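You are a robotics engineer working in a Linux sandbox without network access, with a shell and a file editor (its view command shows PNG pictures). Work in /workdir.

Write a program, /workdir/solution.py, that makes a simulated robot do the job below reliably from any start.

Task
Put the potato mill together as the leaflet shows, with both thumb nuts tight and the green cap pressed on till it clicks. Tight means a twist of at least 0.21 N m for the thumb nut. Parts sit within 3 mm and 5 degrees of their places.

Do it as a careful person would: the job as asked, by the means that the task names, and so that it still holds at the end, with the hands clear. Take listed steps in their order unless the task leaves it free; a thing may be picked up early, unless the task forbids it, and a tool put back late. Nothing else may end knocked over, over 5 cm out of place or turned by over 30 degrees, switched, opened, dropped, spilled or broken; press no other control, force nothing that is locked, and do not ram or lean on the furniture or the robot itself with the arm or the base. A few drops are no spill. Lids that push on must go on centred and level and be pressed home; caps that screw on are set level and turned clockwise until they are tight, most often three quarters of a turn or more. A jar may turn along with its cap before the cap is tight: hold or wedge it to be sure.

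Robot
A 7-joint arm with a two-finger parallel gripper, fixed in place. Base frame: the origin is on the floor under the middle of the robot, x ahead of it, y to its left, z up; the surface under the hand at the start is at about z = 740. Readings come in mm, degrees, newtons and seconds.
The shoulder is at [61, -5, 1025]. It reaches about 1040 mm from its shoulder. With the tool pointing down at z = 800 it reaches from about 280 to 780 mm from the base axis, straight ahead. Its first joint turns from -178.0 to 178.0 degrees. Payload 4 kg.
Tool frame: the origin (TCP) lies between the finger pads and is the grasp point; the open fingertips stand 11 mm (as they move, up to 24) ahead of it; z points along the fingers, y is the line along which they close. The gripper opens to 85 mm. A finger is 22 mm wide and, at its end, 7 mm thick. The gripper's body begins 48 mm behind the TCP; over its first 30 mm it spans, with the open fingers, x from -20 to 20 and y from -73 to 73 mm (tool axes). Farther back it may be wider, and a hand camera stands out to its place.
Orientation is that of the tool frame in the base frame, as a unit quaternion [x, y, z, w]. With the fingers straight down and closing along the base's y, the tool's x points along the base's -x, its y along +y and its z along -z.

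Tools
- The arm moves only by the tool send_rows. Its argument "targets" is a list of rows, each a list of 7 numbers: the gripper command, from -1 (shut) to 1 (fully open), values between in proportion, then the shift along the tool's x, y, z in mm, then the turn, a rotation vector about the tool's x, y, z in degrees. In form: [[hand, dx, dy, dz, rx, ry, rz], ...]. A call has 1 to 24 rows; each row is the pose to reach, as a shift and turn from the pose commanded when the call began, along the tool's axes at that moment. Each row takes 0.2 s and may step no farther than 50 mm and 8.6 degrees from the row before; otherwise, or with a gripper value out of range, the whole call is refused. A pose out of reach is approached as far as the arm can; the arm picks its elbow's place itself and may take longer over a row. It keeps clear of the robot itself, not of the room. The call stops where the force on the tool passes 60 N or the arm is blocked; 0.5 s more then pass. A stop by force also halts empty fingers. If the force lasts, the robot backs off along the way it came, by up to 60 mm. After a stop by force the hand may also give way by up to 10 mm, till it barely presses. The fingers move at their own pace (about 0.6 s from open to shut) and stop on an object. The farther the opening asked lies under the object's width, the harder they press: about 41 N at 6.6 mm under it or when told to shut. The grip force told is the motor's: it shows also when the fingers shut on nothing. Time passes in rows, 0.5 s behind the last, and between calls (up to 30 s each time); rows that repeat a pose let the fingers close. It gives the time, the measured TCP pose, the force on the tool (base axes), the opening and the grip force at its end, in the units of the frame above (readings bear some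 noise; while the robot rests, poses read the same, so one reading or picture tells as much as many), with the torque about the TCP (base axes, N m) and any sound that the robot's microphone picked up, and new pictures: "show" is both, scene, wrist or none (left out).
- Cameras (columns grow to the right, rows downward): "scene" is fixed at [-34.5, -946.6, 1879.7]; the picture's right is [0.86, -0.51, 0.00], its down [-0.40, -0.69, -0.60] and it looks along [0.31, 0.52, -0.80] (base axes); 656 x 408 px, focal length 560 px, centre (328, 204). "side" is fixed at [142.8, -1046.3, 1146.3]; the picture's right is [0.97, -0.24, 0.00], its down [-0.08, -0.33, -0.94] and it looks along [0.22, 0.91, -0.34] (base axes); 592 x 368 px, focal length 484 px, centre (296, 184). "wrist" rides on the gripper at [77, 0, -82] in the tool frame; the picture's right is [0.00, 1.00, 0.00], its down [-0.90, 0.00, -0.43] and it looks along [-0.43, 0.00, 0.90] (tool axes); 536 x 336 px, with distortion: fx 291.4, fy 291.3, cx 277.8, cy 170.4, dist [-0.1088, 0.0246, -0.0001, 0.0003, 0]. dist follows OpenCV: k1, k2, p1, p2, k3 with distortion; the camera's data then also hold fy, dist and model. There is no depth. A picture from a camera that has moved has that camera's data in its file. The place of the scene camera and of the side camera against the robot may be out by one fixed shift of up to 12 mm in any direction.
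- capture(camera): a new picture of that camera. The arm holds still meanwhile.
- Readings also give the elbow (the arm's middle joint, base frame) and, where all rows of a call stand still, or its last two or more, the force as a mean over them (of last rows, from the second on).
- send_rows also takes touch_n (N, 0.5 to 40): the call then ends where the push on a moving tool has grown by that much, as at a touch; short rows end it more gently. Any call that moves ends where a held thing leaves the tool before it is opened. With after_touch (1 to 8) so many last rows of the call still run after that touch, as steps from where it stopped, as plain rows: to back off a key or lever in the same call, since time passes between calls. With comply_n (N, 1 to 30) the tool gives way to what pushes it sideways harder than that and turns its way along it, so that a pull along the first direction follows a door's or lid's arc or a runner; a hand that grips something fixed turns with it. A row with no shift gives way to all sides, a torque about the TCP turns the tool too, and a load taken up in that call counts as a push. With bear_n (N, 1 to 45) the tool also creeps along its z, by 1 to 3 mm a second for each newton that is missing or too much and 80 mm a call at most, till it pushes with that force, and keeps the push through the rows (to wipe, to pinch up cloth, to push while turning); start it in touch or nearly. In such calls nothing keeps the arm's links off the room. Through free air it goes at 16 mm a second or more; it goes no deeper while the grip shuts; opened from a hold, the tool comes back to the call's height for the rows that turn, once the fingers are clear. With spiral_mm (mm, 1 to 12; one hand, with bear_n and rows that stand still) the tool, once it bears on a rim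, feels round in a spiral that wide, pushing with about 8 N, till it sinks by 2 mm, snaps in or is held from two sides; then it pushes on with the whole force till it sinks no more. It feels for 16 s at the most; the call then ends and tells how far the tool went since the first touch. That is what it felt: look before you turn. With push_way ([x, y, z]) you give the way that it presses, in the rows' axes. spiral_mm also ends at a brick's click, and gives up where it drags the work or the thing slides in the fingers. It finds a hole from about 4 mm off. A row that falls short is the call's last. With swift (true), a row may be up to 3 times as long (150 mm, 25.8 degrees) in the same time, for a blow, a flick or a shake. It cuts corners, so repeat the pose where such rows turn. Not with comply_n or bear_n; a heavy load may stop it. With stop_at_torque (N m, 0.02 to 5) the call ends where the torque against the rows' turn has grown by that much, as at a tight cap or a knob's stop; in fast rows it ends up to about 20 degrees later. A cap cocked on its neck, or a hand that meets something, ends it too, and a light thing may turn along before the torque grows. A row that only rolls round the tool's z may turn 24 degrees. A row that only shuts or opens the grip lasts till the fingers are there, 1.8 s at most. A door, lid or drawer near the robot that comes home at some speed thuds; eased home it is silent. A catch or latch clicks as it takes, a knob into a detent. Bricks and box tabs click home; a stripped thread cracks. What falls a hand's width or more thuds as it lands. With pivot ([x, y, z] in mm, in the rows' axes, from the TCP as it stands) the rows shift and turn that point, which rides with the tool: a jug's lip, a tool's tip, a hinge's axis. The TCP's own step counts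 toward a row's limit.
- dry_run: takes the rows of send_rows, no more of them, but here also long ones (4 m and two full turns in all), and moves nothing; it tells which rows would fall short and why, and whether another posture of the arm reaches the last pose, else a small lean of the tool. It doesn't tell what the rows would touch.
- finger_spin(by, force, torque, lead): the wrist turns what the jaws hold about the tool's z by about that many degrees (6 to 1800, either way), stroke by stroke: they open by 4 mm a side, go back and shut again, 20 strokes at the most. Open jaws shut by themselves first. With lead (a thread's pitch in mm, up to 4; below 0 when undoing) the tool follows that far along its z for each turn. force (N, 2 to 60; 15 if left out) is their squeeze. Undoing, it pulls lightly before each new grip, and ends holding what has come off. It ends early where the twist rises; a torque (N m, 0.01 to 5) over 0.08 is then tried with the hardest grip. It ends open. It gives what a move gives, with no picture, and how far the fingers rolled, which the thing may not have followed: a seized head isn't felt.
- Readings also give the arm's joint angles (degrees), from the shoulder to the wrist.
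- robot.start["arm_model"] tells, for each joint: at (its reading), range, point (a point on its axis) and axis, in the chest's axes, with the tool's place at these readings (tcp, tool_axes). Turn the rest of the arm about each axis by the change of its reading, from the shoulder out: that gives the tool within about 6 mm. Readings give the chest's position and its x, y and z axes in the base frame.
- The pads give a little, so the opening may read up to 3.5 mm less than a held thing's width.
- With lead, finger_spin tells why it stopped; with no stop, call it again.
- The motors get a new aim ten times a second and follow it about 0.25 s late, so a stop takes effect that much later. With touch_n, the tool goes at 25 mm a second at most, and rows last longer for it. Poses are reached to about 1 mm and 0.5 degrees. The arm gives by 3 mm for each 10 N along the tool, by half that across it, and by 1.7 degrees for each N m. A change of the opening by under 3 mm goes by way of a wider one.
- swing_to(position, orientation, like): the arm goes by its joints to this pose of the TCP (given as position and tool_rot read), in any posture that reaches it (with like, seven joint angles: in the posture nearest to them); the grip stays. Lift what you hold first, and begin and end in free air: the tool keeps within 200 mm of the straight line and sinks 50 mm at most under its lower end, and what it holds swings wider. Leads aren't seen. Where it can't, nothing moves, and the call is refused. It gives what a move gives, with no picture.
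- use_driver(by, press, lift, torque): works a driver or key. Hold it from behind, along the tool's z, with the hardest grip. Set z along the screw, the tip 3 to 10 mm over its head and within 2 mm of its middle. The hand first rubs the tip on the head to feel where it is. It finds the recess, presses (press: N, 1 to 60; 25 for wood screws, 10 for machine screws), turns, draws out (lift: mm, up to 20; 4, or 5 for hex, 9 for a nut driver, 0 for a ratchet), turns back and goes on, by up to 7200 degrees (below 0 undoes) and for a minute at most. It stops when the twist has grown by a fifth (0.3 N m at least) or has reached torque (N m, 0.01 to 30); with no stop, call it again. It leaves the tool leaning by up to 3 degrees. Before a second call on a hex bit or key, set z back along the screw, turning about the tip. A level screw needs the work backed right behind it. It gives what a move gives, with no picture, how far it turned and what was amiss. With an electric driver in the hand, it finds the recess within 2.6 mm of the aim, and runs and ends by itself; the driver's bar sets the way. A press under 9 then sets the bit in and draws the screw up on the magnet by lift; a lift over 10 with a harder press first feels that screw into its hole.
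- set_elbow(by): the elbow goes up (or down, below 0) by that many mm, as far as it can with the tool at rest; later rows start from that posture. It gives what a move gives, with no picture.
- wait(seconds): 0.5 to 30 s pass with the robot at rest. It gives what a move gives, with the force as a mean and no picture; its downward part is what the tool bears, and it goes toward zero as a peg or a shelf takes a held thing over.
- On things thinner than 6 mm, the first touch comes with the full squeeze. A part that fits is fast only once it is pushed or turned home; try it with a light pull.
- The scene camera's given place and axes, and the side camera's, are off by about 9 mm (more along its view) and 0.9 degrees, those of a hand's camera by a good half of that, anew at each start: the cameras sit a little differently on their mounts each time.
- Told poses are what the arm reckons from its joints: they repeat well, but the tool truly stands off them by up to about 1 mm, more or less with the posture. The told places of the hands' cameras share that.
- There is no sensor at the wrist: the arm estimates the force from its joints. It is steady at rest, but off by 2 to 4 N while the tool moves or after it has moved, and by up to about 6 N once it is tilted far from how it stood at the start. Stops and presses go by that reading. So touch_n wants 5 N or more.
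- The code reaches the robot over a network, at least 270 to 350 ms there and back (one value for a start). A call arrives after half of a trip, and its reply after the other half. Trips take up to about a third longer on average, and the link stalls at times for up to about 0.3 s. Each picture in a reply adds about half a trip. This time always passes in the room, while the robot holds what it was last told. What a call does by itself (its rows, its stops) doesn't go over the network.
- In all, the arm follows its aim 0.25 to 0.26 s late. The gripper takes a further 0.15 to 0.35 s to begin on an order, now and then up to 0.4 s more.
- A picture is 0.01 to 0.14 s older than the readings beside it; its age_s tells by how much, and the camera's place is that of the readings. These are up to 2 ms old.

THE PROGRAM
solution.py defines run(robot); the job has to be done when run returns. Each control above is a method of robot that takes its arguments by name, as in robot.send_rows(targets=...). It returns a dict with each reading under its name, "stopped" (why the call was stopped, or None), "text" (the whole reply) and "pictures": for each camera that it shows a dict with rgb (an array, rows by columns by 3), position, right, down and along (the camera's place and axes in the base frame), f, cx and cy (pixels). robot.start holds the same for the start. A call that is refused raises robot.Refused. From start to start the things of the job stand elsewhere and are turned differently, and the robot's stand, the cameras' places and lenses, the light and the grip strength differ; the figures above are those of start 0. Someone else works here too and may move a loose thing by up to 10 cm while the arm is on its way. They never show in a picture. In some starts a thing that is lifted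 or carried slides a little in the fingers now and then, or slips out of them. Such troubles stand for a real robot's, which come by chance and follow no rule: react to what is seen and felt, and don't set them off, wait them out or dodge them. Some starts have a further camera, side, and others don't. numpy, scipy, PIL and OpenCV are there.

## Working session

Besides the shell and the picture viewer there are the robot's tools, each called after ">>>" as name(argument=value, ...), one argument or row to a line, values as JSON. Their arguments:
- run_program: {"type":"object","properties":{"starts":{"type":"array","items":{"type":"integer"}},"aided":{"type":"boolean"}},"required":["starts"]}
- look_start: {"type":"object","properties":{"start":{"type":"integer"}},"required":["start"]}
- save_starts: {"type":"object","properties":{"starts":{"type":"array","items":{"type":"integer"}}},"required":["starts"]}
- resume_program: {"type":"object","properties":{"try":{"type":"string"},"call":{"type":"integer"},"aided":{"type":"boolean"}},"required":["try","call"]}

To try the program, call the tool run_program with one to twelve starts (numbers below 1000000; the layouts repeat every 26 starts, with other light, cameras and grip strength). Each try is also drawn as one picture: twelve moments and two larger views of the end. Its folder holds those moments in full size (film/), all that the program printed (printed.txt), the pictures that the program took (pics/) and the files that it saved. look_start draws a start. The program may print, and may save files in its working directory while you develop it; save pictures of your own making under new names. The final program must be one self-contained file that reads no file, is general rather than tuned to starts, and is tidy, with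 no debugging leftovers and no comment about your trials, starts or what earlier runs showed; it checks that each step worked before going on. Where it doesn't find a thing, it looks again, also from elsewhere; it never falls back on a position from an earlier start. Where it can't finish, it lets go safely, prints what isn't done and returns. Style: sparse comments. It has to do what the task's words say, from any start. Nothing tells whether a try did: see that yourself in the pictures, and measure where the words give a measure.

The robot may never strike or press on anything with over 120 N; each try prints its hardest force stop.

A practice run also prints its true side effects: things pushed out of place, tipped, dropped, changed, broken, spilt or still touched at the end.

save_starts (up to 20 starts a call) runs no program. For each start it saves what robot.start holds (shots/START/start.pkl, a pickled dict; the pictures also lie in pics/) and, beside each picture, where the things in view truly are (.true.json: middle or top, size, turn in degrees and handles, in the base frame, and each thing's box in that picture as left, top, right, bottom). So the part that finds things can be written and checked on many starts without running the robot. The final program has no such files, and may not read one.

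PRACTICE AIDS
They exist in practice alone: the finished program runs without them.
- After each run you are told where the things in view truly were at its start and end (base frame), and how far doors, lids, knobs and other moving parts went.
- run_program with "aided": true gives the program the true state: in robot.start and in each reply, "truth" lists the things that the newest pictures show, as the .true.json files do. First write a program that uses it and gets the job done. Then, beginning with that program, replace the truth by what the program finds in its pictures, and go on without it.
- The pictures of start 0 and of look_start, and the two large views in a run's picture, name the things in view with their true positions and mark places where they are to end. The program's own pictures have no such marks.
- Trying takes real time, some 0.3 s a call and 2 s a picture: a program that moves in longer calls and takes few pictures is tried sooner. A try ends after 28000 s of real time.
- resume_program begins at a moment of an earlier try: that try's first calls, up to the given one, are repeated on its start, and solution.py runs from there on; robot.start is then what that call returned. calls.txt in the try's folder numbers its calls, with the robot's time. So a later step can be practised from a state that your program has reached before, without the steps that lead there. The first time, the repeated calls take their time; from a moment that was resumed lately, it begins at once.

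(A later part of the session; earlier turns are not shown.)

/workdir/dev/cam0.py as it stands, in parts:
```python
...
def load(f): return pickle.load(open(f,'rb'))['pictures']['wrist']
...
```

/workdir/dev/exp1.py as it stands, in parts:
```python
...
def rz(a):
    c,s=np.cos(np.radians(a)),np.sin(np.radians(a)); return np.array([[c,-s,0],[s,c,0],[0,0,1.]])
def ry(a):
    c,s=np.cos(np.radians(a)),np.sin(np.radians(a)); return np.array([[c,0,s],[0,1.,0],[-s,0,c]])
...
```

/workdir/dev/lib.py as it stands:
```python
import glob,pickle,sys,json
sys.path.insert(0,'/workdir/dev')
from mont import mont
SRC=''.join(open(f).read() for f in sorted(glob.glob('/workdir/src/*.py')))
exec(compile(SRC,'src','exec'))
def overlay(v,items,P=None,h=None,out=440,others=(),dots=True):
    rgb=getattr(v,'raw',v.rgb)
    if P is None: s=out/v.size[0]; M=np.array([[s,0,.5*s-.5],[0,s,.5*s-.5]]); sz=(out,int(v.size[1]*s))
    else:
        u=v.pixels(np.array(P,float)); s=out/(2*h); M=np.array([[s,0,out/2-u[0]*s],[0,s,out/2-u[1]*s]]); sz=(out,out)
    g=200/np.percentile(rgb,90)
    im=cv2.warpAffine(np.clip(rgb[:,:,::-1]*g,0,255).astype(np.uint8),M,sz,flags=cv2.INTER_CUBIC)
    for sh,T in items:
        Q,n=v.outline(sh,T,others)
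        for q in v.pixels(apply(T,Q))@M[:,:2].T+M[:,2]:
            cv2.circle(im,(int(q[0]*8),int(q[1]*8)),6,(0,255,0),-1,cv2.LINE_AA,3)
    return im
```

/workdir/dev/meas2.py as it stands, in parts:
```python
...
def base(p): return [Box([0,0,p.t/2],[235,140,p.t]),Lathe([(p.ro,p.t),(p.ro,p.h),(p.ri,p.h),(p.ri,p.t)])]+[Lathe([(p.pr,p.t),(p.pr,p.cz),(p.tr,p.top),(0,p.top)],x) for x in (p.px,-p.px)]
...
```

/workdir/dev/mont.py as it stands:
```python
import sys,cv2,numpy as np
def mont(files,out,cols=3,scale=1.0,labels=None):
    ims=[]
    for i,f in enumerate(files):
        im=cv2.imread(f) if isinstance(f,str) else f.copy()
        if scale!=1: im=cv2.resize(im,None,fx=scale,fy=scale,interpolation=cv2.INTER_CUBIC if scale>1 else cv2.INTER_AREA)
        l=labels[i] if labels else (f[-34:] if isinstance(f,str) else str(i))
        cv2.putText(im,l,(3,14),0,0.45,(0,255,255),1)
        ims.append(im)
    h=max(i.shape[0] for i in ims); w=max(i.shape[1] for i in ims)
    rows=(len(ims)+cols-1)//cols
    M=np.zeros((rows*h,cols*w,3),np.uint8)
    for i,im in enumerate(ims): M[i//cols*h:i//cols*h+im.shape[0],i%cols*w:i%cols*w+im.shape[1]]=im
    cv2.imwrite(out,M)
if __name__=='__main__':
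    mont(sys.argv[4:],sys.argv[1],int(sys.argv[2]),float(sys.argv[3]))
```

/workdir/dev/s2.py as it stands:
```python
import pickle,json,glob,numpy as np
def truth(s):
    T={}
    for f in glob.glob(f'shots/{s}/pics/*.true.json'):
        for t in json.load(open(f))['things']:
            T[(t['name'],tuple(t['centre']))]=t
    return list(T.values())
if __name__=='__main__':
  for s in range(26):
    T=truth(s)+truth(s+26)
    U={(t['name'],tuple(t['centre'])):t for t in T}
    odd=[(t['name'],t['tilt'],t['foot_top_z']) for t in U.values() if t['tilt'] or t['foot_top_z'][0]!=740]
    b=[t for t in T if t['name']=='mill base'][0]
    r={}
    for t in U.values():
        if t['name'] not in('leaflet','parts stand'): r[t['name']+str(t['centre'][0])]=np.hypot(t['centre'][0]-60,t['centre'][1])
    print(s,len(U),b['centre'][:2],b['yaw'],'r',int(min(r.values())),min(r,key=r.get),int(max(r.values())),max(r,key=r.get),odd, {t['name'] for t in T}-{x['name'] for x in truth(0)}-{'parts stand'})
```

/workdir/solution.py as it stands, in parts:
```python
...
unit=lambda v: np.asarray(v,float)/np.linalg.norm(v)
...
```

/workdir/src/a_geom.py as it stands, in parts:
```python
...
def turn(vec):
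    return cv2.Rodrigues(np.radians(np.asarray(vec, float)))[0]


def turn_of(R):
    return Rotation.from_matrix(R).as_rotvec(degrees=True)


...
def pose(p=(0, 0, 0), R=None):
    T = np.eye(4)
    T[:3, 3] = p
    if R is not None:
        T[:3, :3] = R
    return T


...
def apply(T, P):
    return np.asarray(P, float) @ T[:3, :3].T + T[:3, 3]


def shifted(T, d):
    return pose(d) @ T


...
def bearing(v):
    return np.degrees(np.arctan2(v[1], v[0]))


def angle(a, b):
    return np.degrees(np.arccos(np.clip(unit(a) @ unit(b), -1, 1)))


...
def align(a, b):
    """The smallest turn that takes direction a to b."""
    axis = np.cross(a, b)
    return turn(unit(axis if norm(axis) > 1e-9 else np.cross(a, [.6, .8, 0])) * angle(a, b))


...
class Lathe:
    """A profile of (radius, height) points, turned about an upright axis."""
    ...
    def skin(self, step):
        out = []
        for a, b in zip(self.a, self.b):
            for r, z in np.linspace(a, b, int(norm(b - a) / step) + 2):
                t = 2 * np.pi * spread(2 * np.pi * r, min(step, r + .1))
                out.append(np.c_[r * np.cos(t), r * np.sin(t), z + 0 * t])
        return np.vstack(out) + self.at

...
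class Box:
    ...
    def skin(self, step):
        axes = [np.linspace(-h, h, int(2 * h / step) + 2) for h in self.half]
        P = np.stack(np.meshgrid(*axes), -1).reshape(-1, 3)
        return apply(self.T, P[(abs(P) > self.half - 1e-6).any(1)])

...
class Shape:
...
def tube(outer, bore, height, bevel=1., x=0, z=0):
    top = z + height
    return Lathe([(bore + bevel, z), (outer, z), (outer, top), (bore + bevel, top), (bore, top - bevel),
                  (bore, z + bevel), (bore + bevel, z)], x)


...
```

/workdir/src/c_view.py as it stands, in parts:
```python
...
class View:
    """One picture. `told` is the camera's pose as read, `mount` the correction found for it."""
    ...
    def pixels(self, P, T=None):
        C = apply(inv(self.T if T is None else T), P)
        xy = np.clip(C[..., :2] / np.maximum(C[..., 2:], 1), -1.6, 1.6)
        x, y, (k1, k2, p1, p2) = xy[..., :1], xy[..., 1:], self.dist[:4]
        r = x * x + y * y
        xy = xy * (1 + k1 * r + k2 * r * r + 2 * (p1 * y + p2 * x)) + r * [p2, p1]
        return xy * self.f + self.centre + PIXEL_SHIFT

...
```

View /workdir/view/a.png

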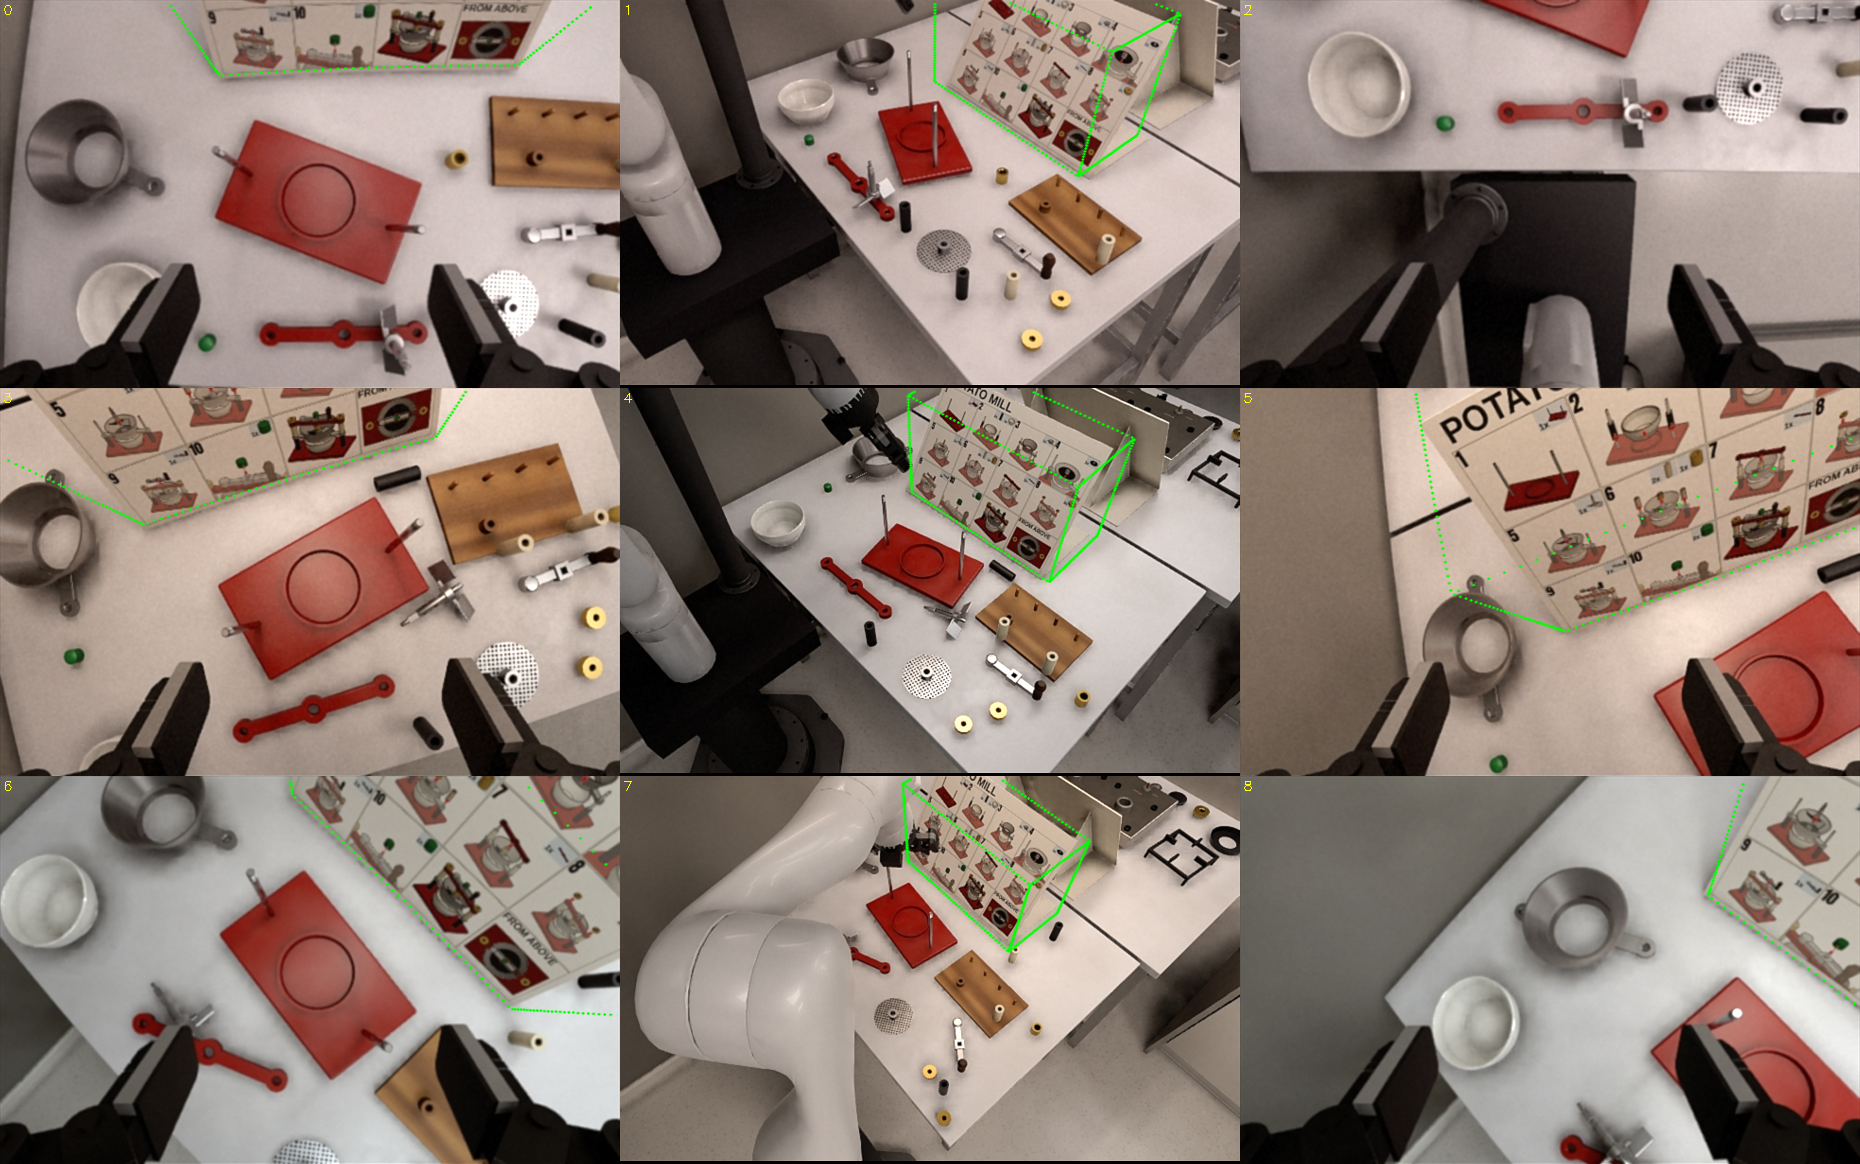

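```bash
cd /workdir && cat > src/b_parts.py <<'EOF'


# ---------------------------------------------------------------- the hand

DOWN = np.diag([-1., 1, -1])
CAMERA = pose([77, 0, -82], np.array([[0, 1, 0], [-.9026, 0, -.4303], [-.4303, 0, .9026]]).T)


def fingertip(width):
    return np.sqrt(57.15 ** 2 - (width / 2 - 5.2) ** 2) - 32.9


def hand_spans(width):
    """Lowest and highest corner of the boxes that hold the hand's +y half, fingers first."""
    y, z = width / 2, fingertip(width)
    return np.array([[(-11, y, z - 38), (11, y + 7.5, z)],
                     [(-15, y, z - 50), (15, y + 18, z - 35)],
                     [(-21, y, z - 66), (21, y + 34, z - 47)],
                     [(-22, 0, -100), (22, 74, -47)],
                     [(-40, 0, -150), (40, 45, -73)],
                     [(-64, 0, -117), (103, 20, -73)],
                     [(28, 0, -167), (82, 48, -133)],
                     [(-50, 0, -350), (50, 50, -140)]], float)


def fingers(width):
    return Shape(*[Box((lo + hi) / 2 * [1, k, 1], hi - lo + [2, .6, 2])
                   for lo, hi in hand_spans(width)[:3] for k in (1, -1)])


# ---------------------------------------------------------------- the parts

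TABLE = 740.
POST = 94.
ROUND = [pose(R=rz(a)) for a in range(0, 360, 15)]
HALVES = [pose(), pose(R=rz(180))]
LEANS = (0, 12, -12, 24, -24, 36, -36, 48, -48)


class Grip:
    """The tool's pose on a part, with the fingertips `depth` beyond the point `at`."""

    def __init__(self, at, width, depth, lean=0, roll=0, yaw=0, cost=0., spare=14):
        R = rx(roll) @ ry(lean) @ DOWN
        self.T = pose(R=rz(yaw)) @ pose(at - R[:, 2] * (fingertip(width) - depth), R)
        self.at, self.width, self.open = rz(yaw) @ at, width, width + spare
        self.lean, self.cost = lean, cost + abs(lean) / 12


def grips_at(at, width, depth, yaws=(0,), leans=LEANS, **more):
    """Grips at several leans, each with the fingers' lowest corner `depth` under `at`."""
    return [Grip(np.array(at, float), width, (depth - 11 * abs(np.sin(a))) / np.cos(a), np.degrees(a), yaw=yaw, **more)
            for a in np.radians(leans) for yaw in yaws]


def shaft_grips(height, width, yaws=(0,)):
    """For a long part, upright or lying."""
    shallow = [Grip(height * Z, width, -.5, lean, yaw=yaw, cost=2) for lean in (45, -45) for yaw in yaws]
    return grips_at(height * Z, width, 13, yaws) + shallow


def rim_grips(radius, height, slant, yaws=(0,)):
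    return [g for k in (1, -1) for g in grips_at([0, k * radius, height], 3, 11, yaws, LEANS[:7], roll=-k * slant,
                                                 spare=17)]


class Kind:
    """`turns` are the poses that leave a part looking the same."""

    def __init__(self, name, shape, turns=(pose(),), grips=(), flips=False):
        self.name, self.shape, self.turns, self.grips = name, shape, turns, grips
        self.height = shape.cloud[:, 2].max()
        self.flips = [pose(), pose(self.height * Z, rx(180))][:1 + flips]


FINE = range(0, 180, 10)
BASE = Kind("base", Shape(
    Box(7 * Z, [235, 140, 14]), Lathe([(43.5, 14), (46.5, 14), (46.5, 20), (43.5, 20), (43.5, 14)]),
    *[Lathe([(4, 14), (4, 160), (3, 162), (0, 162)], x) for x in (POST, -POST)]), HALVES)
BLACK = Kind("black sleeve", Shape(tube(10, 4.4, 60)), ROUND, shaft_grips(50, 20), True)
CREAM = Kind("cream sleeve", Shape(tube(10, 4.4, 52)), ROUND, shaft_grips(42, 20), True)
COLLAR = Kind("brass collar", Shape(tube(11.2, 6.2, 24)), ROUND, shaft_grips(17, 22.4), True)
BOWL = Kind("bowl", Shape(Lathe([(0, 0), (41, 0), (57, 28.6), (60, 52), (57.5, 52), (54.3, 29.4), (38.8, 3.3),
                                 (0, 3.3)])), ROUND, rim_grips(57.8, 45, 7.3))
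HOPPER = Kind("hopper", Shape(
    Lathe([(39.5, 0), (50, 0), (50, 10), (69, 52), (65.5, 52), (47.8, 10), (47.8, 3), (39.5, 3), (39.5, 0)]),
    *[s for k in (1, -1) for s in (tube(13, 4.7, 8, 1.2, k * POST), Box([k * 68, 0, 4], [36, 20, 8]))]),
    HALVES, rim_grips(64, 45, 24, range(-60, 61, 15)))
SIEVE = Kind("sieve disc", Shape(tube(46, 4.4, 3, 0), tube(11, 4.4, 16, 1.6, z=3)), ROUND, grips_at(13 * Z, 22, 8))
SPINDLE = Kind("spindle", Shape(
    Lathe([(0, 0), (3, 0), (4, 2), (4, 17), (0, 17)]), rod(12, 17, 26), rod(6, 26, 69), Box(76 * Z, [8.3, 8.3, 14]),
    Lathe([(0, 83), (3, 83), (3, 93.5), (2.2, 95), (0, 95)]),
    *[Box([k * 27.5, 0, 12.3], [29, 29, 2], rx(k * 43)) for k in (1, -1)]), HALVES, shaft_grips(55, 12, FINE))
BRIDGE = Kind("bridge", Shape(
    tube(17, 6.6, 12, 1.8), *[s for k in (1, -1) for s in (tube(14, 4.5, 12, 1.8, k * POST),
                                                           Box([k * 48, 0, 6], [72, 17, 12]))]),
    HALVES, grips_at([42, 0, 6], 17, 4) + grips_at([-42, 0, 6], 17, 4, cost=2)
    + grips_at(6 * Z, 34, 4, (30, -30, 45, -45), cost=4), True)
NUT = Kind("thumb nut", Shape(tube(8.5, 4.3, 4.4, 0), tube(14.7, 4.3, 10.6, z=4.4)), ROUND, grips_at(10 * Z, 29, 7))
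CRANK = Kind("crank", Shape(
    Box(7 * Z, [21.5, 21.5, 14]), Box(5 * Z, [104, 12, 10]), rod(10.7, 0, 17, -52),
    Lathe([(0, 0), (8.8, 0), (8.8, 14), (6.3, 26), (10.9, 39.5), (6, 50), (0, 50)], 52)),
    grips=grips_at(7 * Z, 21.5, 5) + grips_at(7 * Z, 21.5, 5, (180,), cost=1.5)
    + [g for a in range(0, 360, 15) for g in grips_at(rz(-a) @ [-52, 0, 9], 21.4, 7, (a,), LEANS[1::2], cost=9)])
CAP = Kind("cap", Shape(Lathe([(0, 0), (10, 0), (10, 15), (8.5, 17), (4, 18), (0, 18)])), ROUND,
           grips_at(9 * Z, 20, 6.5))
STAND = Kind("parts stand", Shape(Box(5 * Z, [200, 125, 10])), HALVES)
LEAFLET = Kind("leaflet", Shape(Box([0, -3, 133], [420, 4, 316], rx(-34.5)), Box([0, 45, 55], [400, 100, 110])))


class Thing:
    def __init__(self, kind, T):
        self.kind, self.shape, self.T, self.placed = kind, kind.shape, T, False

    def cloud(self):
        return apply(self.T, self.shape.cloud)

    def middle(self):
        return apply(self.T, self.shape.middle)
EOF
cat > src/d_plan.py <<'EOF'


# ---------------------------------------------------------------- reach and clearance

SHOULDER = np.array([60, 0, 1025.])
UPPER_ARM, FOREARM, WRIST = 420.8, 314.3, 309.5
MAST = np.array([-55, 167, 0.])
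TRUNK = np.vstack([rod(50, 740, 1100).skin(12) + SHOULDER * X, rod(36, 740, 1500).skin(12) + MAST])
APPROACH = 60


def forward(q):
    """Elbow, wrist and tool pose at joint angles q."""
    R = rz(q[0]) @ ry(q[1])
    elbow = SHOULDER + UPPER_ARM * R[:, 2]
    R = R @ rz(-q[2]) @ ry(q[3])
    wrist = elbow + FOREARM * R[:, 2]
    R = R @ rz(-q[4]) @ ry(q[5]) @ rz(180 - q[6])
    return elbow, wrist, pose(wrist + WRIST * R[:, 2], R)


def mast_gap(elbow, wrist):
    s = np.linspace(0, 1, 12)[:, None]
    P = np.vstack([SHOULDER + s * (elbow - SHOULDER), elbow + s * (wrist - elbow)])
    return norm((P - MAST)[:, :2], axis=1).min()


def posture(T):
    """Elbow-up joint angles for a tool pose, the elbow swung aside only for the mast; None if out of reach."""
    W = T[:3, 3] - WRIST * T[:3, 2] - SHOULDER
    if not 255 < norm(W) < 727:
        return None
    ahead = bearing(W)
    for j1 in np.arange(min(ahead, 95), min(ahead, 95) - 31, -5):
        a, b, c = rz(-j1) @ W
        k = (UPPER_ARM ** 2 + a * a + b * b + c * c - FOREARM ** 2) / (2 * UPPER_ARM * np.hypot(a, c))
        if k > .999:
            return None
        j2 = 90 - np.degrees(np.arctan2(c, a) + np.arccos(k))
        elbow = SHOULDER + UPPER_ARM * (rz(j1) @ ry(j2))[:, 2]
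        if mast_gap(elbow, SHOULDER + W) < 100:
            continue
        f = ry(-j2) @ [a, b, c] - UPPER_ARM * Z
        j3, j4 = -bearing(f), angle(f, Z)
        M = (rz(j1) @ ry(j2) @ rz(-j3) @ ry(j4)).T @ T[:3, :3] @ rz(180)
        sign = 1 if M[0, 2] > 0 else -1
        q = np.array([j1, j2, j3, j4, -bearing(sign * M[:2, 2]), sign * angle(M[:, 2], Z),
                      -bearing(sign * M[2, :2] * [-1, 1])])
        return q if abs(q[2]) < 85 and abs(q[5]) < 112 and abs(q[6]) < 135 else None


def strain(T):
    """How awkward a tool pose is for the arm."""
    q = posture(T)
    if q is None:
        return np.inf
    return (abs(q[6]) / 90) ** 3 + (q[4] / 50) ** 2 + max(0, 18 - abs(q[5])) / 4 + max(0, 28 - q[3]) / 5


def hand_gap(T, width, cloud, sweep=0):
    """The least distance of the hand from the table and the cloud; all but the pads count as 4 mm thicker."""
    spans = hand_spans(width)
    spans[:, 0, 2] -= sweep
    extra = np.r_[0, np.full(len(spans) - 1, 4)]
    up = T[2, :3]
    table = (np.minimum(spans[:, 0] * up, spans[:, 1] * up)[:, ::2].sum(1) - spans[:, 1, 1] * abs(up[1])
             + T[2, 3] - TABLE - extra).min()
    P = apply(inv(T), cloud)
    P[:, 1] = abs(P[:, 1])
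    P = P[(P[:, 1] < 110) & (abs(P[:, 0] - 20) < 120) & (P[:, 2] < 55), None]
    d = np.maximum(spans[:, 0] - P, P - spans[:, 1])
    gaps = norm(np.maximum(d, 0), axis=2) + np.minimum(d.max(2), 0) - extra
    return (gaps.min(initial=30) if table > .8 else -1) if len(P) else (30 if table > .8 else -1)


def backed(T, by):
    return T @ pose(-by * Z)


def between(A, B, s):
    return pose(A[:3, 3] + s * (B[:3, 3] - A[:3, 3]), A[:3, :3] @ turn(s * turn_of(A[:3, :3].T @ B[:3, :3])))


def steps(A, B, shift, spin):
    n = int(max(norm(B[:3, 3] - A[:3, 3]) / shift, norm(turn_of(A[:3, :3].T @ B[:3, :3])) / spin)) + 1
    return [between(A, B, (i + 1) / n) for i in range(n)]


class Room:
    """What the hand has to keep clear of while it handles `thing`."""

    def __init__(self, things, thing=None):
        self.cloud = np.vstack([TRUNK] + [t.cloud() for t in things if t is not thing])
        self.sides = ConvexHull(np.vstack([self.cloud] + [t.cloud() for t in [thing] if t])[:, :2]).equations

    def near(self, p):
        return self.cloud[norm(self.cloud - p, axis=1) < 420]

    def overhang(self, T):
        """How far the hand stands out over the area that the things show to be free of walls."""
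        P = apply(T, [(103, 0, -95), (-64, 0, -95), (0, 74, -70), (0, -74, -70), (50, 0, -350), (-50, 0, -350),
                      (0, 50, -350), (0, -50, -350)])
        return max(0, (P[:, :2] @ self.sides[:, :2].T + self.sides[:, 2]).max())

    def free(self, T, width, load=None, margin=8):
        """`load` is the cloud of a carried part, in the tool's frame."""
        if hand_gap(T, width, self.cloud) < margin:
            return False
        if load is None:
            return True
        P = apply(T, load)
        inside = (self.cloud > P.min(0) - margin) & (self.cloud < P.max(0) + margin)
        return not inside.all(1).any()


def cheapest(options, limit, penalty):
    """The best of (cost, value) options once penalty(value) is added, if under the limit."""
    best = None
    for cost, value in sorted(options, key=lambda o: o[0]):
        if cost >= limit:
            break
        cost += penalty(value)
        if cost < limit:
            limit, best = cost, (cost, value)
    return best


def plan_transfer(thing, goals, rise, room, slide=0, shunned=()):
    """The best grip, and the part's poses before and after, to bring it down from `rise` over one of the goals.

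    The part may be let go up to `slide` above its goal. Returns None if no grip serves for both ends.
    """
    kind, best, limit = thing.kind, None, 60
    at_start, at_goal = room.near(thing.T[:3, 3]), room.near(goals[0][:3, 3])

    def crowding(T, gap):
        return np.inf if gap < 2 else 2 * max(0, 7 - gap) + 4 * max(0, 1 - gap / 20) + room.overhang(T) / 10

    def pick_penalty(start):
        T = start @ grip.T
        if any(norm(T - S) < 3 and norm((T - S)[:3, :3]) < .1 for S in shunned):
            return np.inf
        if posture(backed(T, APPROACH)) is None or posture(shifted(T, 35 * Z)) is None:
            return np.inf
        return crowding(T, hand_gap(T, grip.open, at_start, APPROACH))

    def release_height(goal):
        for up in np.arange(0, slide + 1, 8):
            gap = min(hand_gap(shifted(goal @ grip.T, h * Z), grip.open, at_goal, 20) for h in (up, up + 25))
            if gap > (2 if up + 8 > slide else 6):
                return up, gap
        return 0, -1

    def place_penalty(goal):
        up, gap = release_height(goal)
        return up / 16 + crowding(goal @ grip.T, gap) + strain(shifted(goal @ grip.T, rise * Z))

    for grip in sorted(kind.grips, key=lambda g: g.cost):
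        if grip.cost >= limit:
            break
        if hand_gap(grip.T + pose(1000 * Z) - np.eye(4), grip.open, kind.shape.cloud + 1000 * Z, APPROACH) < 1:
            continue
        starts = [thing.T @ F @ S for F in kind.flips for S in kind.turns]
        starts = [(strain(S @ grip.T), S) for S in starts if (S @ grip.T)[2, 2] < -.55]
        pick = cheapest(starts, limit - grip.cost, pick_penalty)
        place = pick and cheapest([(strain(G @ grip.T), G) for G in goals], limit - grip.cost - pick[0], place_penalty)
        if place:
            limit = grip.cost + pick[0] + place[0]
            best = grip, pick[1], place[1], release_height(place[1])[0], limit
    return best
EOF
sed -i 's/ + PIXEL_SHIFT//' src/c_view.py
cat > dev/world.py <<'EOF'
KINDS={'mill base':BASE,'catch bowl':BOWL,'mill hopper':HOPPER,'sieve disc':SIEVE,'paddle spindle':SPINDLE,'brass collar':COLLAR,'black sleeve':BLACK,'cream sleeve':CREAM,'bridge bar':BRIDGE,'mill crank':CRANK,'thumb nut':NUT,'end cap':CAP,'leaflet':LEAFLET,'parts stand':STAND}
def from_truth(t):
    k=KINDS[t['name']]; c=np.array(t['centre'],float)
    if t['tilt']<20: return Thing(k,pose([c[0],c[1],t['foot_top_z'][0]],rz(t['yaw'])))
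    R=rz(t['yaw'])@ry(90)
    if k is SPINDLE: R=np.array([[.328,-.108,-.938],[-.943,-.086,-.32],[-.047,.99,-.13]]); R=Rotation.from_matrix(R).as_matrix()
    return Thing(k,pose(c-R@[0,0,k.height/2],R))
def things_of(ts):
    out=[]
    for t in ts:
        if t['name'] in KINDS:
            n=from_truth(t)
            if not any(o.kind is n.kind and norm(o.middle()-n.middle())<12 for o in out): out.append(n)
    return out
EOF
cat > dev/plantest.py <<'EOF'
import sys,time; sys.path.insert(0,'dev')
from lib import *
from s2 import truth
exec(open('dev/world.py').read())
STEPS=[(BLACK,1,14,170,48),(BLACK,-1,14,170,48),(BOWL,0,14,170,0),(HOPPER,0,74,110,0),(SIEVE,0,77,100,0),(SPINDLE,0,79,100,0),(CREAM,1,82,100,0),(CREAM,-1,82,100,0),(COLLAR,0,105,90,0),(BRIDGE,0,134,60,0),(NUT,1,146,50,0),(NUT,-1,146,50,0),(CRANK,0,148,50,0),(CAP,0,162,35,0)]
for s in map(int,sys.argv[1:]):
    W=things_of(truth(s)+truth(s+26)); base=[t for t in W if t.kind is BASE][0]
    if not any(t.kind is LEAFLET for t in W):
        ahead=s in (0,2,4,7,11,12); d=X if ahead else Y
        m=max((t.cloud()@d).max() for t in W if abs((t.middle()-base.middle())@np.cross(Z,d))<240)
        p=base.T[:3,3]+(m+12+96-base.T[:3,3]@d)*d; W.append(Thing(LEAFLET,pose(p,rz(-90*ahead))))
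    out=[];t0=time.time()
    for k,side,z,rise,slide in STEPS:
        c=[t for t in W if t.kind is k and not t.placed]
        if not c: out.append(k.name[:4]+'?'); continue
        t=c[0]; seat=base.T@pose([side*POST,0,z]); goals=[seat@S for S in (HALVES if k is CRANK else k.turns)]
        p=plan_transfer(t,goals,rise,Room(W,t),slide)
        out.append(f'{k.name[:4]}:'+(f'{p[0].lean:.0f}/{p[4]:.0f}'+(f'^{p[3]}' if p[3] else '') if p else 'NONE'))
        t.T=seat; t.placed=True
    print(s,*out,round(time.time()-t0),flush=True)
EOF
export OMP_NUM_THREADS=1 OPENBLAS_NUM_THREADS=1; python dev/plantest.py 0 1 2 3 4 5 6 7 8 9 10 11 12 > /tmp/o1 2>&1 & python dev/plantest.py 13 14 15 16 17 18 19 20 21 22 23 24 25 >/tmp/o2 2>&1; wait; cat /tmp/o1 /tmp/o2
```

```text
0 blac:-36/7^8 blac:-36/6^8 bowl:0/1 hopp:0/2 siev:0/4 spin:-12/1 crea:-12/4 crea:0/3 bras:-24/6 brid:-12/4 thum:-24/5 thum:-24/7 cran:-12/9 cap:0/3 5
1 blac:-36/6^8 blac:-36/7^8 bowl:0/1 hopp:0/1 siev:0/4 spin:0/0 crea:0/3 crea:12/7 bras:-24/4 brid:-12/3 thum:-24/6 thum:-12/9 cran:-12/8 cap:-24/6 5
2 blac:24/16^48 blac:-36/9^8 bowl:24/3 hopp:12/2 siev:0/5 spin:NONE crea:0/2 crea:24/15 bras:-24/8 brid:0/4 thum:0/3 thum:-24/9 cran:0/9 cap:12/9 4
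3 blac:-36/6^8 blac:24/7^48 bowl:0/0 hopp:0/1 siev:0/4 spin:0/0 crea:0/2 crea:24/16 bras:-24/6 brid:0/1 thum:0/2 thum:24/8 cran:-12/13 cap:0/3 5
4 blac:-36/6^8 blac:-36/7^8 bowl:0/1 hopp:0/2 siev:0/4 spin:0/0 crea:-12/4 crea:-12/7 bras:-24/4 brid:-12/4 thum:-24/5 thum:-12/6 cran:24/15 cap:-12/8 5
5 blac:-36/6^8 blac:36/8^8 bowl:0/1 hopp:0/3 siev:0/4 spin:0/0 crea:0/3 crea:-24/7 bras:-24/6 brid:0/5 thum:-24/5 thum:-24/8 cran:-24/8 cap:NONE 6
6 blac:-36/7^8 blac:-36/7^8 bowl:0/1 hopp:0/1 siev:0/4 spin:0/0 crea:-12/7 crea:0/3 bras:-24/6 brid:-12/4 thum:-24/5 thum:-12/3 cran:12/10 cap:0/4 6
7 blac:24/7^48 blac:12/8^48 bowl:0/1 hopp:0/1 siev:0/4 spin:12/1 crea:0/3 crea:0/4 bras:-24/9 brid:0/5 thum:36/9 thum:-12/4 cran:12/13 cap:0/3 4
8 blac:36/8^8 blac:12/8^48 bowl:0/1 hopp:0/1 siev:0/4 spin:12/1 crea:0/3 crea:-12/4 bras:12/13 brid:0/3 thum:-12/7 thum:-24/5 cran:-12/8 cap:0/3 5
9 blac:12/7^48 blac:36/9^8 bowl:0/2 hopp:0/1 siev:0/4 spin:0/3 crea:0/3 crea:12/5 bras:NONE brid:0/4 thum:0/3 thum:0/3 cran:-24/9 cap:0/3 4
10 blac:NONE blac:-36/6^8 bowl:0/0 hopp:0/4 siev:0/4 spin:NONE crea:0/2 crea:0/3 bras:-24/8 brid:0/3 thum:-24/5 thum:-24/6 cran:-24/9 cap:-24/6 4
11 blac:-36/6^8 blac:-36/7^8 bowl:0/1 hopp:0/2 siev:0/7 spin:0/0 crea:0/3 crea:-45/45 bras:-24/4 brid:-36/10 thum:-12/3 thum:0/4 cran:-12/12 cap:-12/4 4
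12 blac:-36/8^8 blac:-36/6^8 bowl:0/0 hopp:0/1 siev:0/4 spin:0/0 crea:0/2 crea:0/2 bras:-24/6 brid:-12/5 thum:-24/4 thum:-24/5 cran:12/10 cap:-12/4 6
13 blac:12/8^48 blac:-12/7^48 bowl:0/2 hopp:0/4 siev:0/4 spin:12/1 crea:-48/31 crea:0/3 bras:24/9 brid:-12/4 thum:0/3 thum:-24/7 cran:-12/13 cap:12/10 6
14 blac:12/7^48 blac:-36/8^16 bowl:0/2 hopp:12/4 siev:0/4 spin:0/0 crea:-12/5 crea:-45/30 bras:24/9 brid:0/6 thum:0/3 thum:-12/4 cran:24/20 cap:12/13 6
15 blac:24/7^48 blac:-36/7^8 bowl:0/0 hopp:0/1 siev:0/4 spin:36/12 crea:0/4 crea:0/2 bras:24/7 brid:0/2 thum:0/2 thum:0/2 cran:-12/12 cap:0/3 6
16 blac:12/7^48 blac:36/6^8 bowl:0/1 hopp:12/2 siev:0/4 spin:0/0 crea:-24/6 crea:24/19 bras:-24/5 brid:0/4 thum:0/3 thum:-24/6 cran:-24/9 cap:-24/9 5
17 blac:24/10^48 blac:12/7^48 bowl:0/1 hopp:0/1 siev:0/4 spin:0/0 crea:0/10 crea:12/8 bras:24/8 brid:0/3 thum:-12/5 thum:-24/8 cran:-12/10 cap:0/7 5
18 blac:NONE blac:36/8^8 bowl:0/1 hopp:0/1 siev:0/4 spin:24/6 crea:0/3 crea:0/4 bras:-24/4 brid:-12/6 thum:-12/3 thum:-24/8 cran:-12/15 cap:-24/5 4
19 blac:12/7^48 blac:-36/7^8 bowl:0/1 hopp:12/5 siev:0/4 spin:0/0 crea:0/4 crea:-12/8 bras:-24/5 brid:0/5 thum:-12/4 thum:0/3 cran:-24/20 cap:0/3 5
20 blac:-36/10^8 blac:48/25 bowl:0/1 hopp:0/7 siev:0/4 spin:36/8 crea:-24/9 crea:-12/6 bras:-24/5 brid:0/3 thum:0/3 thum:0/3 cran:-12/8 cap:0/3 5
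21 blac:36/7^8 blac:-36/7^8 bowl:0/1 hopp:0/2 siev:0/4 spin:12/6 crea:0/3 crea:-12/10 bras:24/9 brid:-12/4 thum:-24/7 thum:-12/4 cran:-12/13 cap:-12/6 6
22 blac:-36/6^8 blac:-36/7^8 bowl:0/0 hopp:0/2 siev:0/6 spin:0/0 crea:0/2 crea:-12/6 bras:-24/5 brid:0/4 thum:0/3 thum:-24/8 cran:24/8 cap:0/3 5
23 blac:-36/6^8 blac:12/9^48 bowl:0/1 hopp:0/1 siev:0/4 spin:24/8 crea:-24/8 crea:NONE bras:-24/5 brid:-12/5 thum:0/3 thum:-24/8 cran:-12/8 cap:NONE 5
24 blac:-36/6^8 blac:-36/8^8 bowl:0/0 hopp:0/1 siev:0/4 spin:0/2 crea:0/2 crea:-12/8 bras:-24/6 brid:-12/3 thum:-12/3 thum:-12/7 cran:-12/7 cap:-24/6 6
25 blac:-36/8^8 blac:12/8^48 bowl:0/1 hopp:0/2 siev:0/4 spin:24/4 crea:0/8 crea:0/3 bras:-24/4 brid:-12/4 thum:-12/5 thum:0/3 cran:12/9 cap:-12/4 6
```

```bash
cd /workdir && sed -i 's|room.overhang(T) / 10|max(0, room.overhang(T) - 50) / 8|' src/d_plan.py && cat > /tmp/a.py <<'EOF'
import sys,time; sys.path.insert(0,'dev')
from lib import *
from s2 import truth
exec(open('dev/world.py').read())
for s in (2,10,11,18,23):
    print(s,[t for t in truth(s) if t['tilt']][:2])
for s,k in ((5,CAP),(23,CAP),(9,COLLAR),(10,BLACK),(18,BLACK),(23,CREAM),(11,CREAM),(13,CREAM),(14,CREAM)):
    W=things_of(truth(s)+truth(s+26))
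    for t in W:
        if t.kind is k:
            d=[(int(np.min(norm(o.cloud()[:,None,:2]-t.cloud()[None,::7,:2],axis=2))),o.kind.name) for o in W if o is not t]
            print(s,k.name,t.middle().round(),int(norm((t.middle()-SHOULDER)[:2])),sorted(d)[:3])
EOF
python /tmp/a.py
```

```text
2 [{'name': 'paddle spindle', 'centre': [400.0, 556.0, 753.0], 'size': [84.0, 24.0, 95.0], 'yaw': 177.0, 'tilt': 102, 'foot_top_z': [725.0, 780.0], 'box': [218, 156, 253, 187]}]
10 [{'name': 'paddle spindle', 'centre': [319.0, 423.0, 749.0], 'size': [84.0, 24.0, 95.0], 'yaw': -71.0, 'tilt': 97, 'foot_top_z': [728.0, 769.0], 'box': [321, 226, 373, 267]}, {'name': 'black sleeve', 'centre': [325.0, 596.0, 749.0], 'size': [20.0, 20.0, 60.0], 'yaw': 92.0, 'tilt': 90, 'foot_top_z': [736.0, 762.0], 'box': [390, 182, 419, 205]}]
11 [{'name': 'cream sleeve', 'centre': [451.0, -547.0, 749.0], 'size': [20.0, 20.0, 52.0], 'yaw': -9.0, 'tilt': 90, 'foot_top_z': [736.0, 762.0], 'box': [300, 341, 328, 370]}]
18 [{'name': 'black sleeve', 'centre': [359.0, 606.0, 749.0], 'size': [20.0, 20.0, 60.0], 'yaw': -176.0, 'tilt': 90, 'foot_top_z': [736.0, 762.0], 'box': [394, 212, 416, 231]}]
23 [{'name': 'cream sleeve', 'centre': [372.0, 620.0, 749.0], 'size': [20.0, 20.0, 52.0], 'yaw': 174.0, 'tilt': 90, 'foot_top_z': [736.0, 762.0], 'box': [454, 227, 479, 247]}]
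5 cap [176. 653. 749.] 663 [(24, 'base'), (141, 'parts stand'), (152, 'cream sleeve')]
23 cap [ 51. 619. 749.] 619 [(36, 'base'), (36, 'leaflet'), (188, 'hopper')]
9 brass collar [146. 719. 752.] 724 [(43, 'base'), (154, 'parts stand'), (212, 'cream sleeve')]
10 black sleeve [325. 596. 749.] 652 [(13, 'leaflet'), (24, 'base'), (90, 'spindle')]
10 black sleeve [264. 276. 770.] 343 [(48, 'bridge'), (75, 'sieve disc'), (120, 'spindle')]
18 black sleeve [359. 606. 749.] 675 [(26, 'parts stand'), (79, 'black sleeve'), (79, 'spindle')]
18 black sleeve [465. 664. 770.] 777 [(38, 'spindle'), (46, 'thumb nut'), (79, 'black sleeve')]
23 cream sleeve [412. 637. 766.] 727 [(6, 'cream sleeve'), (28, 'black sleeve'), (44, 'spindle')]
23 cream sleeve [372. 620. 749.] 694 [(6, 'cream sleeve'), (20, 'black sleeve'), (56, 'leaflet')]
11 cream sleeve [ 233. -189.  766.] 256 [(37, 'thumb nut'), (44, 'bridge'), (98, 'base')]
11 cream sleeve [ 451. -547.  749.] 672 [(18, 'parts stand'), (87, 'sieve disc'), (111, 'spindle')]
13 cream sleeve [ 40. 715. 766.] 715 [(50, 'base'), (118, 'black sleeve'), (118, 'hopper')]
13 cream sleeve [433. 525. 766.] 644 [(51, 'crank'), (58, 'thumb nut'), (69, 'thumb nut')]
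14 cream sleeve [235. 573. 766.] 599 [(24, 'base'), (109, 'spindle'), (115, 'sieve disc')]
14 cream sleeve [489. 770. 766.] 881 [(61, 'crank'), (148, 'leaflet'), (230, 'brass collar')]
```

```bash
cd /workdir && python - <<'EOF'
import re
s=open('src/d_plan.py').read()
a=s.index('    def free(self'); b=s.index('def cheapest')
s=s[:a]+'''    def gap(self, T, width, load=None):
        """`load` is a carried thing, posed in the tool's frame."""
        gap = hand_gap(T, width, self.cloud)
        if load:
            box = Box(load.shape.middle, np.ptp(load.shape.cloud, axis=0))
            gap = min(gap, box.gap(apply(inv(T @ load.T), self.cloud)).min())
        return gap

    def line_gap(self, A, B, width, load):
        path = steps(A, B, 20, 8)
        return min(self.gap(T, width, load) for T in path) if all(posture(T) is not None for T in path) else -99

    def aloft(self, T, width, load, height):
        """A pose over T, drawn in towards the robot if need be, with hand and load above `height`."""
        low = apply(T @ load.T, load.shape.cloud)[:, 2].min() if load else T[2, 3] - 30
        if low > height:
            return T
        inward, best = unit((SHOULDER - T[:3, 3]) * [1, 1, 0]), (-np.inf, T)
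        for pull in (0, 25, -25, 50, -50, 80, 120, 160, 210):
            up = shifted(T, (height - low) * Z + pull * inward)
            gap = self.line_gap(T, up, width, load)
            best = max(best, (min(gap, 12) - abs(pull) / 60, up), key=lambda b: b[0])
            if gap > 12:
                break
        return best[1]


'''+s[b:]
open('src/d_plan.py','w').write(s)
EOF
cat > src/e_arm.py <<'EOF'


# ---------------------------------------------------------------- moving the arm

class Failed(Exception):
    pass


class Arm:
    def __init__(self, robot):
        self.robot, self.hand, self.mount = robot, 1., np.eye(4)
        self.note(robot.start)

    def note(self, reply):
        """Takes in a reply's readings and returns why the call was stopped, if it was."""
        self.reply, self.q, self.width = reply, np.array(reply["joint angles"]), reply["gripper_width"]
        self.T = pose(reply["position"], Rotation.from_quat(reply["tool_rot"]).as_matrix())
        return reply["stopped"]

    def rows(self, path):
        return [[self.hand, *map(float, M[:3, 3]), *map(float, turn_of(M[:3, :3]))] for M in inv(self.T) @ path]

    def send(self, path, **options):
        return self.note(self.robot.send_rows(targets=self.rows(path), show="none", **options))

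    def move(self, T, step=35, spin=7.5, **options):
        """Goes straight to T, easing in at the end."""
        while True:
            path = steps(self.T, T, step, spin)
            if len(path) > 23:
                stopped = self.send(path[:23], **options)
                if stopped:
                    return stopped
            else:
                return self.send(path[:-1] + [between(([self.T] + path)[-2], T, .7), T], **options)

    def set_fingers(self, width):
        self.hand = float(np.clip(width / 42.5 - 1, -1, 1))
        self.send([self.T])

    def swing(self, T):
        q = posture(T)
        if q is None:
            raise Failed("a pose is out of reach")
        try:
            stopped = self.note(self.robot.swing_to(position=T[:3, 3].tolist(), like=q.tolist(),
                                                    orientation=Rotation.from_matrix(T[:3, :3]).as_quat().tolist()))
        except self.robot.Refused:
            start = self.q
            stopped = any(self.move(forward(start + s * (q - start))[2]) for s in (.25, .5, .75)) or self.move(T)
        if stopped and norm(self.T[:3, 3] - T[:3, 3]) > 10:
            raise Failed(f"the arm was stopped: {stopped}")

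    def travel(self, T, room, load=None):
        """Goes to T over the top of things, or straight if it is near and the way is clear."""
        if len(steps(self.T, T, 35, 7.5)) > 4 or room.line_gap(self.T, T, self.width, load) < 8:
            for height in TABLE + np.array([205, 250, 295]):
                up, over = (room.aloft(P, self.width, load, height) for P in (self.T, T))
                a, b = posture(up), posture(over)
                if a is not None and b is not None and all(
                        room.gap(forward(q)[2], self.width, load) > 20 for q in np.linspace(a, b, 25)[1:-1]):
                    break
            if up is not self.T:
                self.move(up)
            self.swing(over)
        stopped = self.move(T)
        if stopped and norm(self.T[:3, 3] - T[:3, 3]) > 10:
            raise Failed(f"the arm was stopped: {stopped}")

    def look(self):
        view = View(self.robot.capture(camera="wrist")["pictures"]["wrist"], self.mount)
        view.blockers = [(fingers(self.width), self.T)]
        return view

    def viewpoint(self, target, eye, room=None):
        """A tool pose that aims the camera at the target from about `eye`."""
        options = []
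        for pull in (0, 50, 100, 160, 230, -50, -100):
            at = eye - pull * unit((eye - SHOULDER) * [1, 1, 0])
            for roll in range(0, 360, 15):
                T = pose(at, align(Z, target - at) @ rz(roll)) @ inv(CAMERA)
                cost = strain(T) + abs(pull) / 12
                if cost < np.inf:
                    options.append((cost + abs(posture(T) - self.q).max() / 60, T))
        best = cheapest(options, 99, lambda T: 0 if room is None or room.gap(T, self.width) > 20 else np.inf)
        return best and best[1]
EOF
cat > dev/hook.py <<'EOF'


# ---- development hooks
import pickle, time, os
_log=open('log.txt','a',buffering=1)
def log(*a):
    print(*[np.round(x,2).tolist() if isinstance(x,(np.ndarray,float)) else x for x in a],file=_log)
class Spy:
    def __init__(s,r):
        s.r=r; s.start=r.start; s.Refused=r.Refused; s.n=0; s.truth=list(r.start.get('truth',[])); s.last=r.start; s.shots=0; s.t0=time.time()
    def __getattr__(s,name):
        def call(**k):
            s.n+=1
            try: o=getattr(s.r,name)(**k)
            except s.Refused as e:
                log(f'  #{s.n} {name} REFUSED',str(e)[:200]); raise
            if 'truth' in o and o.get('pictures'): s.truth=o['truth']
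            if name=='capture':
                p=o['pictures'][k['camera']]
                pickle.dump(dict(pic=p,o={a:b for a,b in s.last.items() if a not in('pictures','truth','text')},truth=o.get('truth')),open(f'p{s.n:04d}.pkl','wb'))
                log(f'  #{s.n} capture',k['camera'])
            elif name!='dry_run':
                s.last=o
                extra=[l for l in o['text'].split('\n') if not l.startswith(('time_s','position','tool_rot','force','wrist_t','gripper_','joint a','elbow','chest','mean f'))]
                kk={a:b for a,b in k.items() if a not in('targets','show','position','orientation','like')}
                if 'targets' in k: kk['n']=len(k['targets']); kk['to']=np.round(k['targets'][-1],1).tolist()
                log(f'  #{s.n} {name}',kk,'t',round(o['time_s'],1),'p',np.round(o['position'],1).tolist(),'F',np.round(o['force'],0).astype(int).tolist(),'w',o['gripper_width'],'q',np.round(o['joint angles']).astype(int).tolist(),o['stopped'] or '',' | '.join(extra)[:400])
            return o
        return call
EOF
cat > dev/run_survey.py <<'EOF'
def run(robot):
    robot=Spy(robot); arm=Arm(robot)
    sc=robot.start['pictures']['scene']; aim=sc['position']+sc['along']*(TABLE-sc['position'][2])/sc['along'][2]
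    arm.set_fingers(0)
    arm.swing(arm.viewpoint(aim,aim+470*Z)); arm.look(); seen=list(robot.truth)
    C=np.array([t['centre'] for t in robot.truth+robot.start['truth'] if t['name']=='mill base'][0]); C[2]=TABLE
    out=bearing(C-SHOULDER)
    for a in range(45,405,45):
        d=rz(out+a)@X*320
        T=arm.viewpoint(C+d*(.6 if a in (180,360) else 1),C+.6*d*(.6 if a in (180,360) else 1)+430*Z)
        if T is None: log('no view',a); continue
        arm.swing(T); arm.look()
    robot.capture(camera='scene')
    log('real',time.time()-robot.t0,'cpu',time.process_time())
EOF
cat > build.sh <<'EOF'
#!/bin/bash
# build.sh [extra dev files...] -> solution.py
cd /workdir; cat src/*.py "$@" > solution.py; python -m py_compile solution.py && wc -l solution.py
EOF
chmod +x build.sh; sed -i 's/R=rz(t\[.yaw.\])@ry(90)/R=rz(t["yaw"])@rx(t["tilt"])/; /if k is SPINDLE: R=np/d' dev/world.py; ./build.sh dev/hook.py dev/run_survey.py
```

```text
738 solution.py
```

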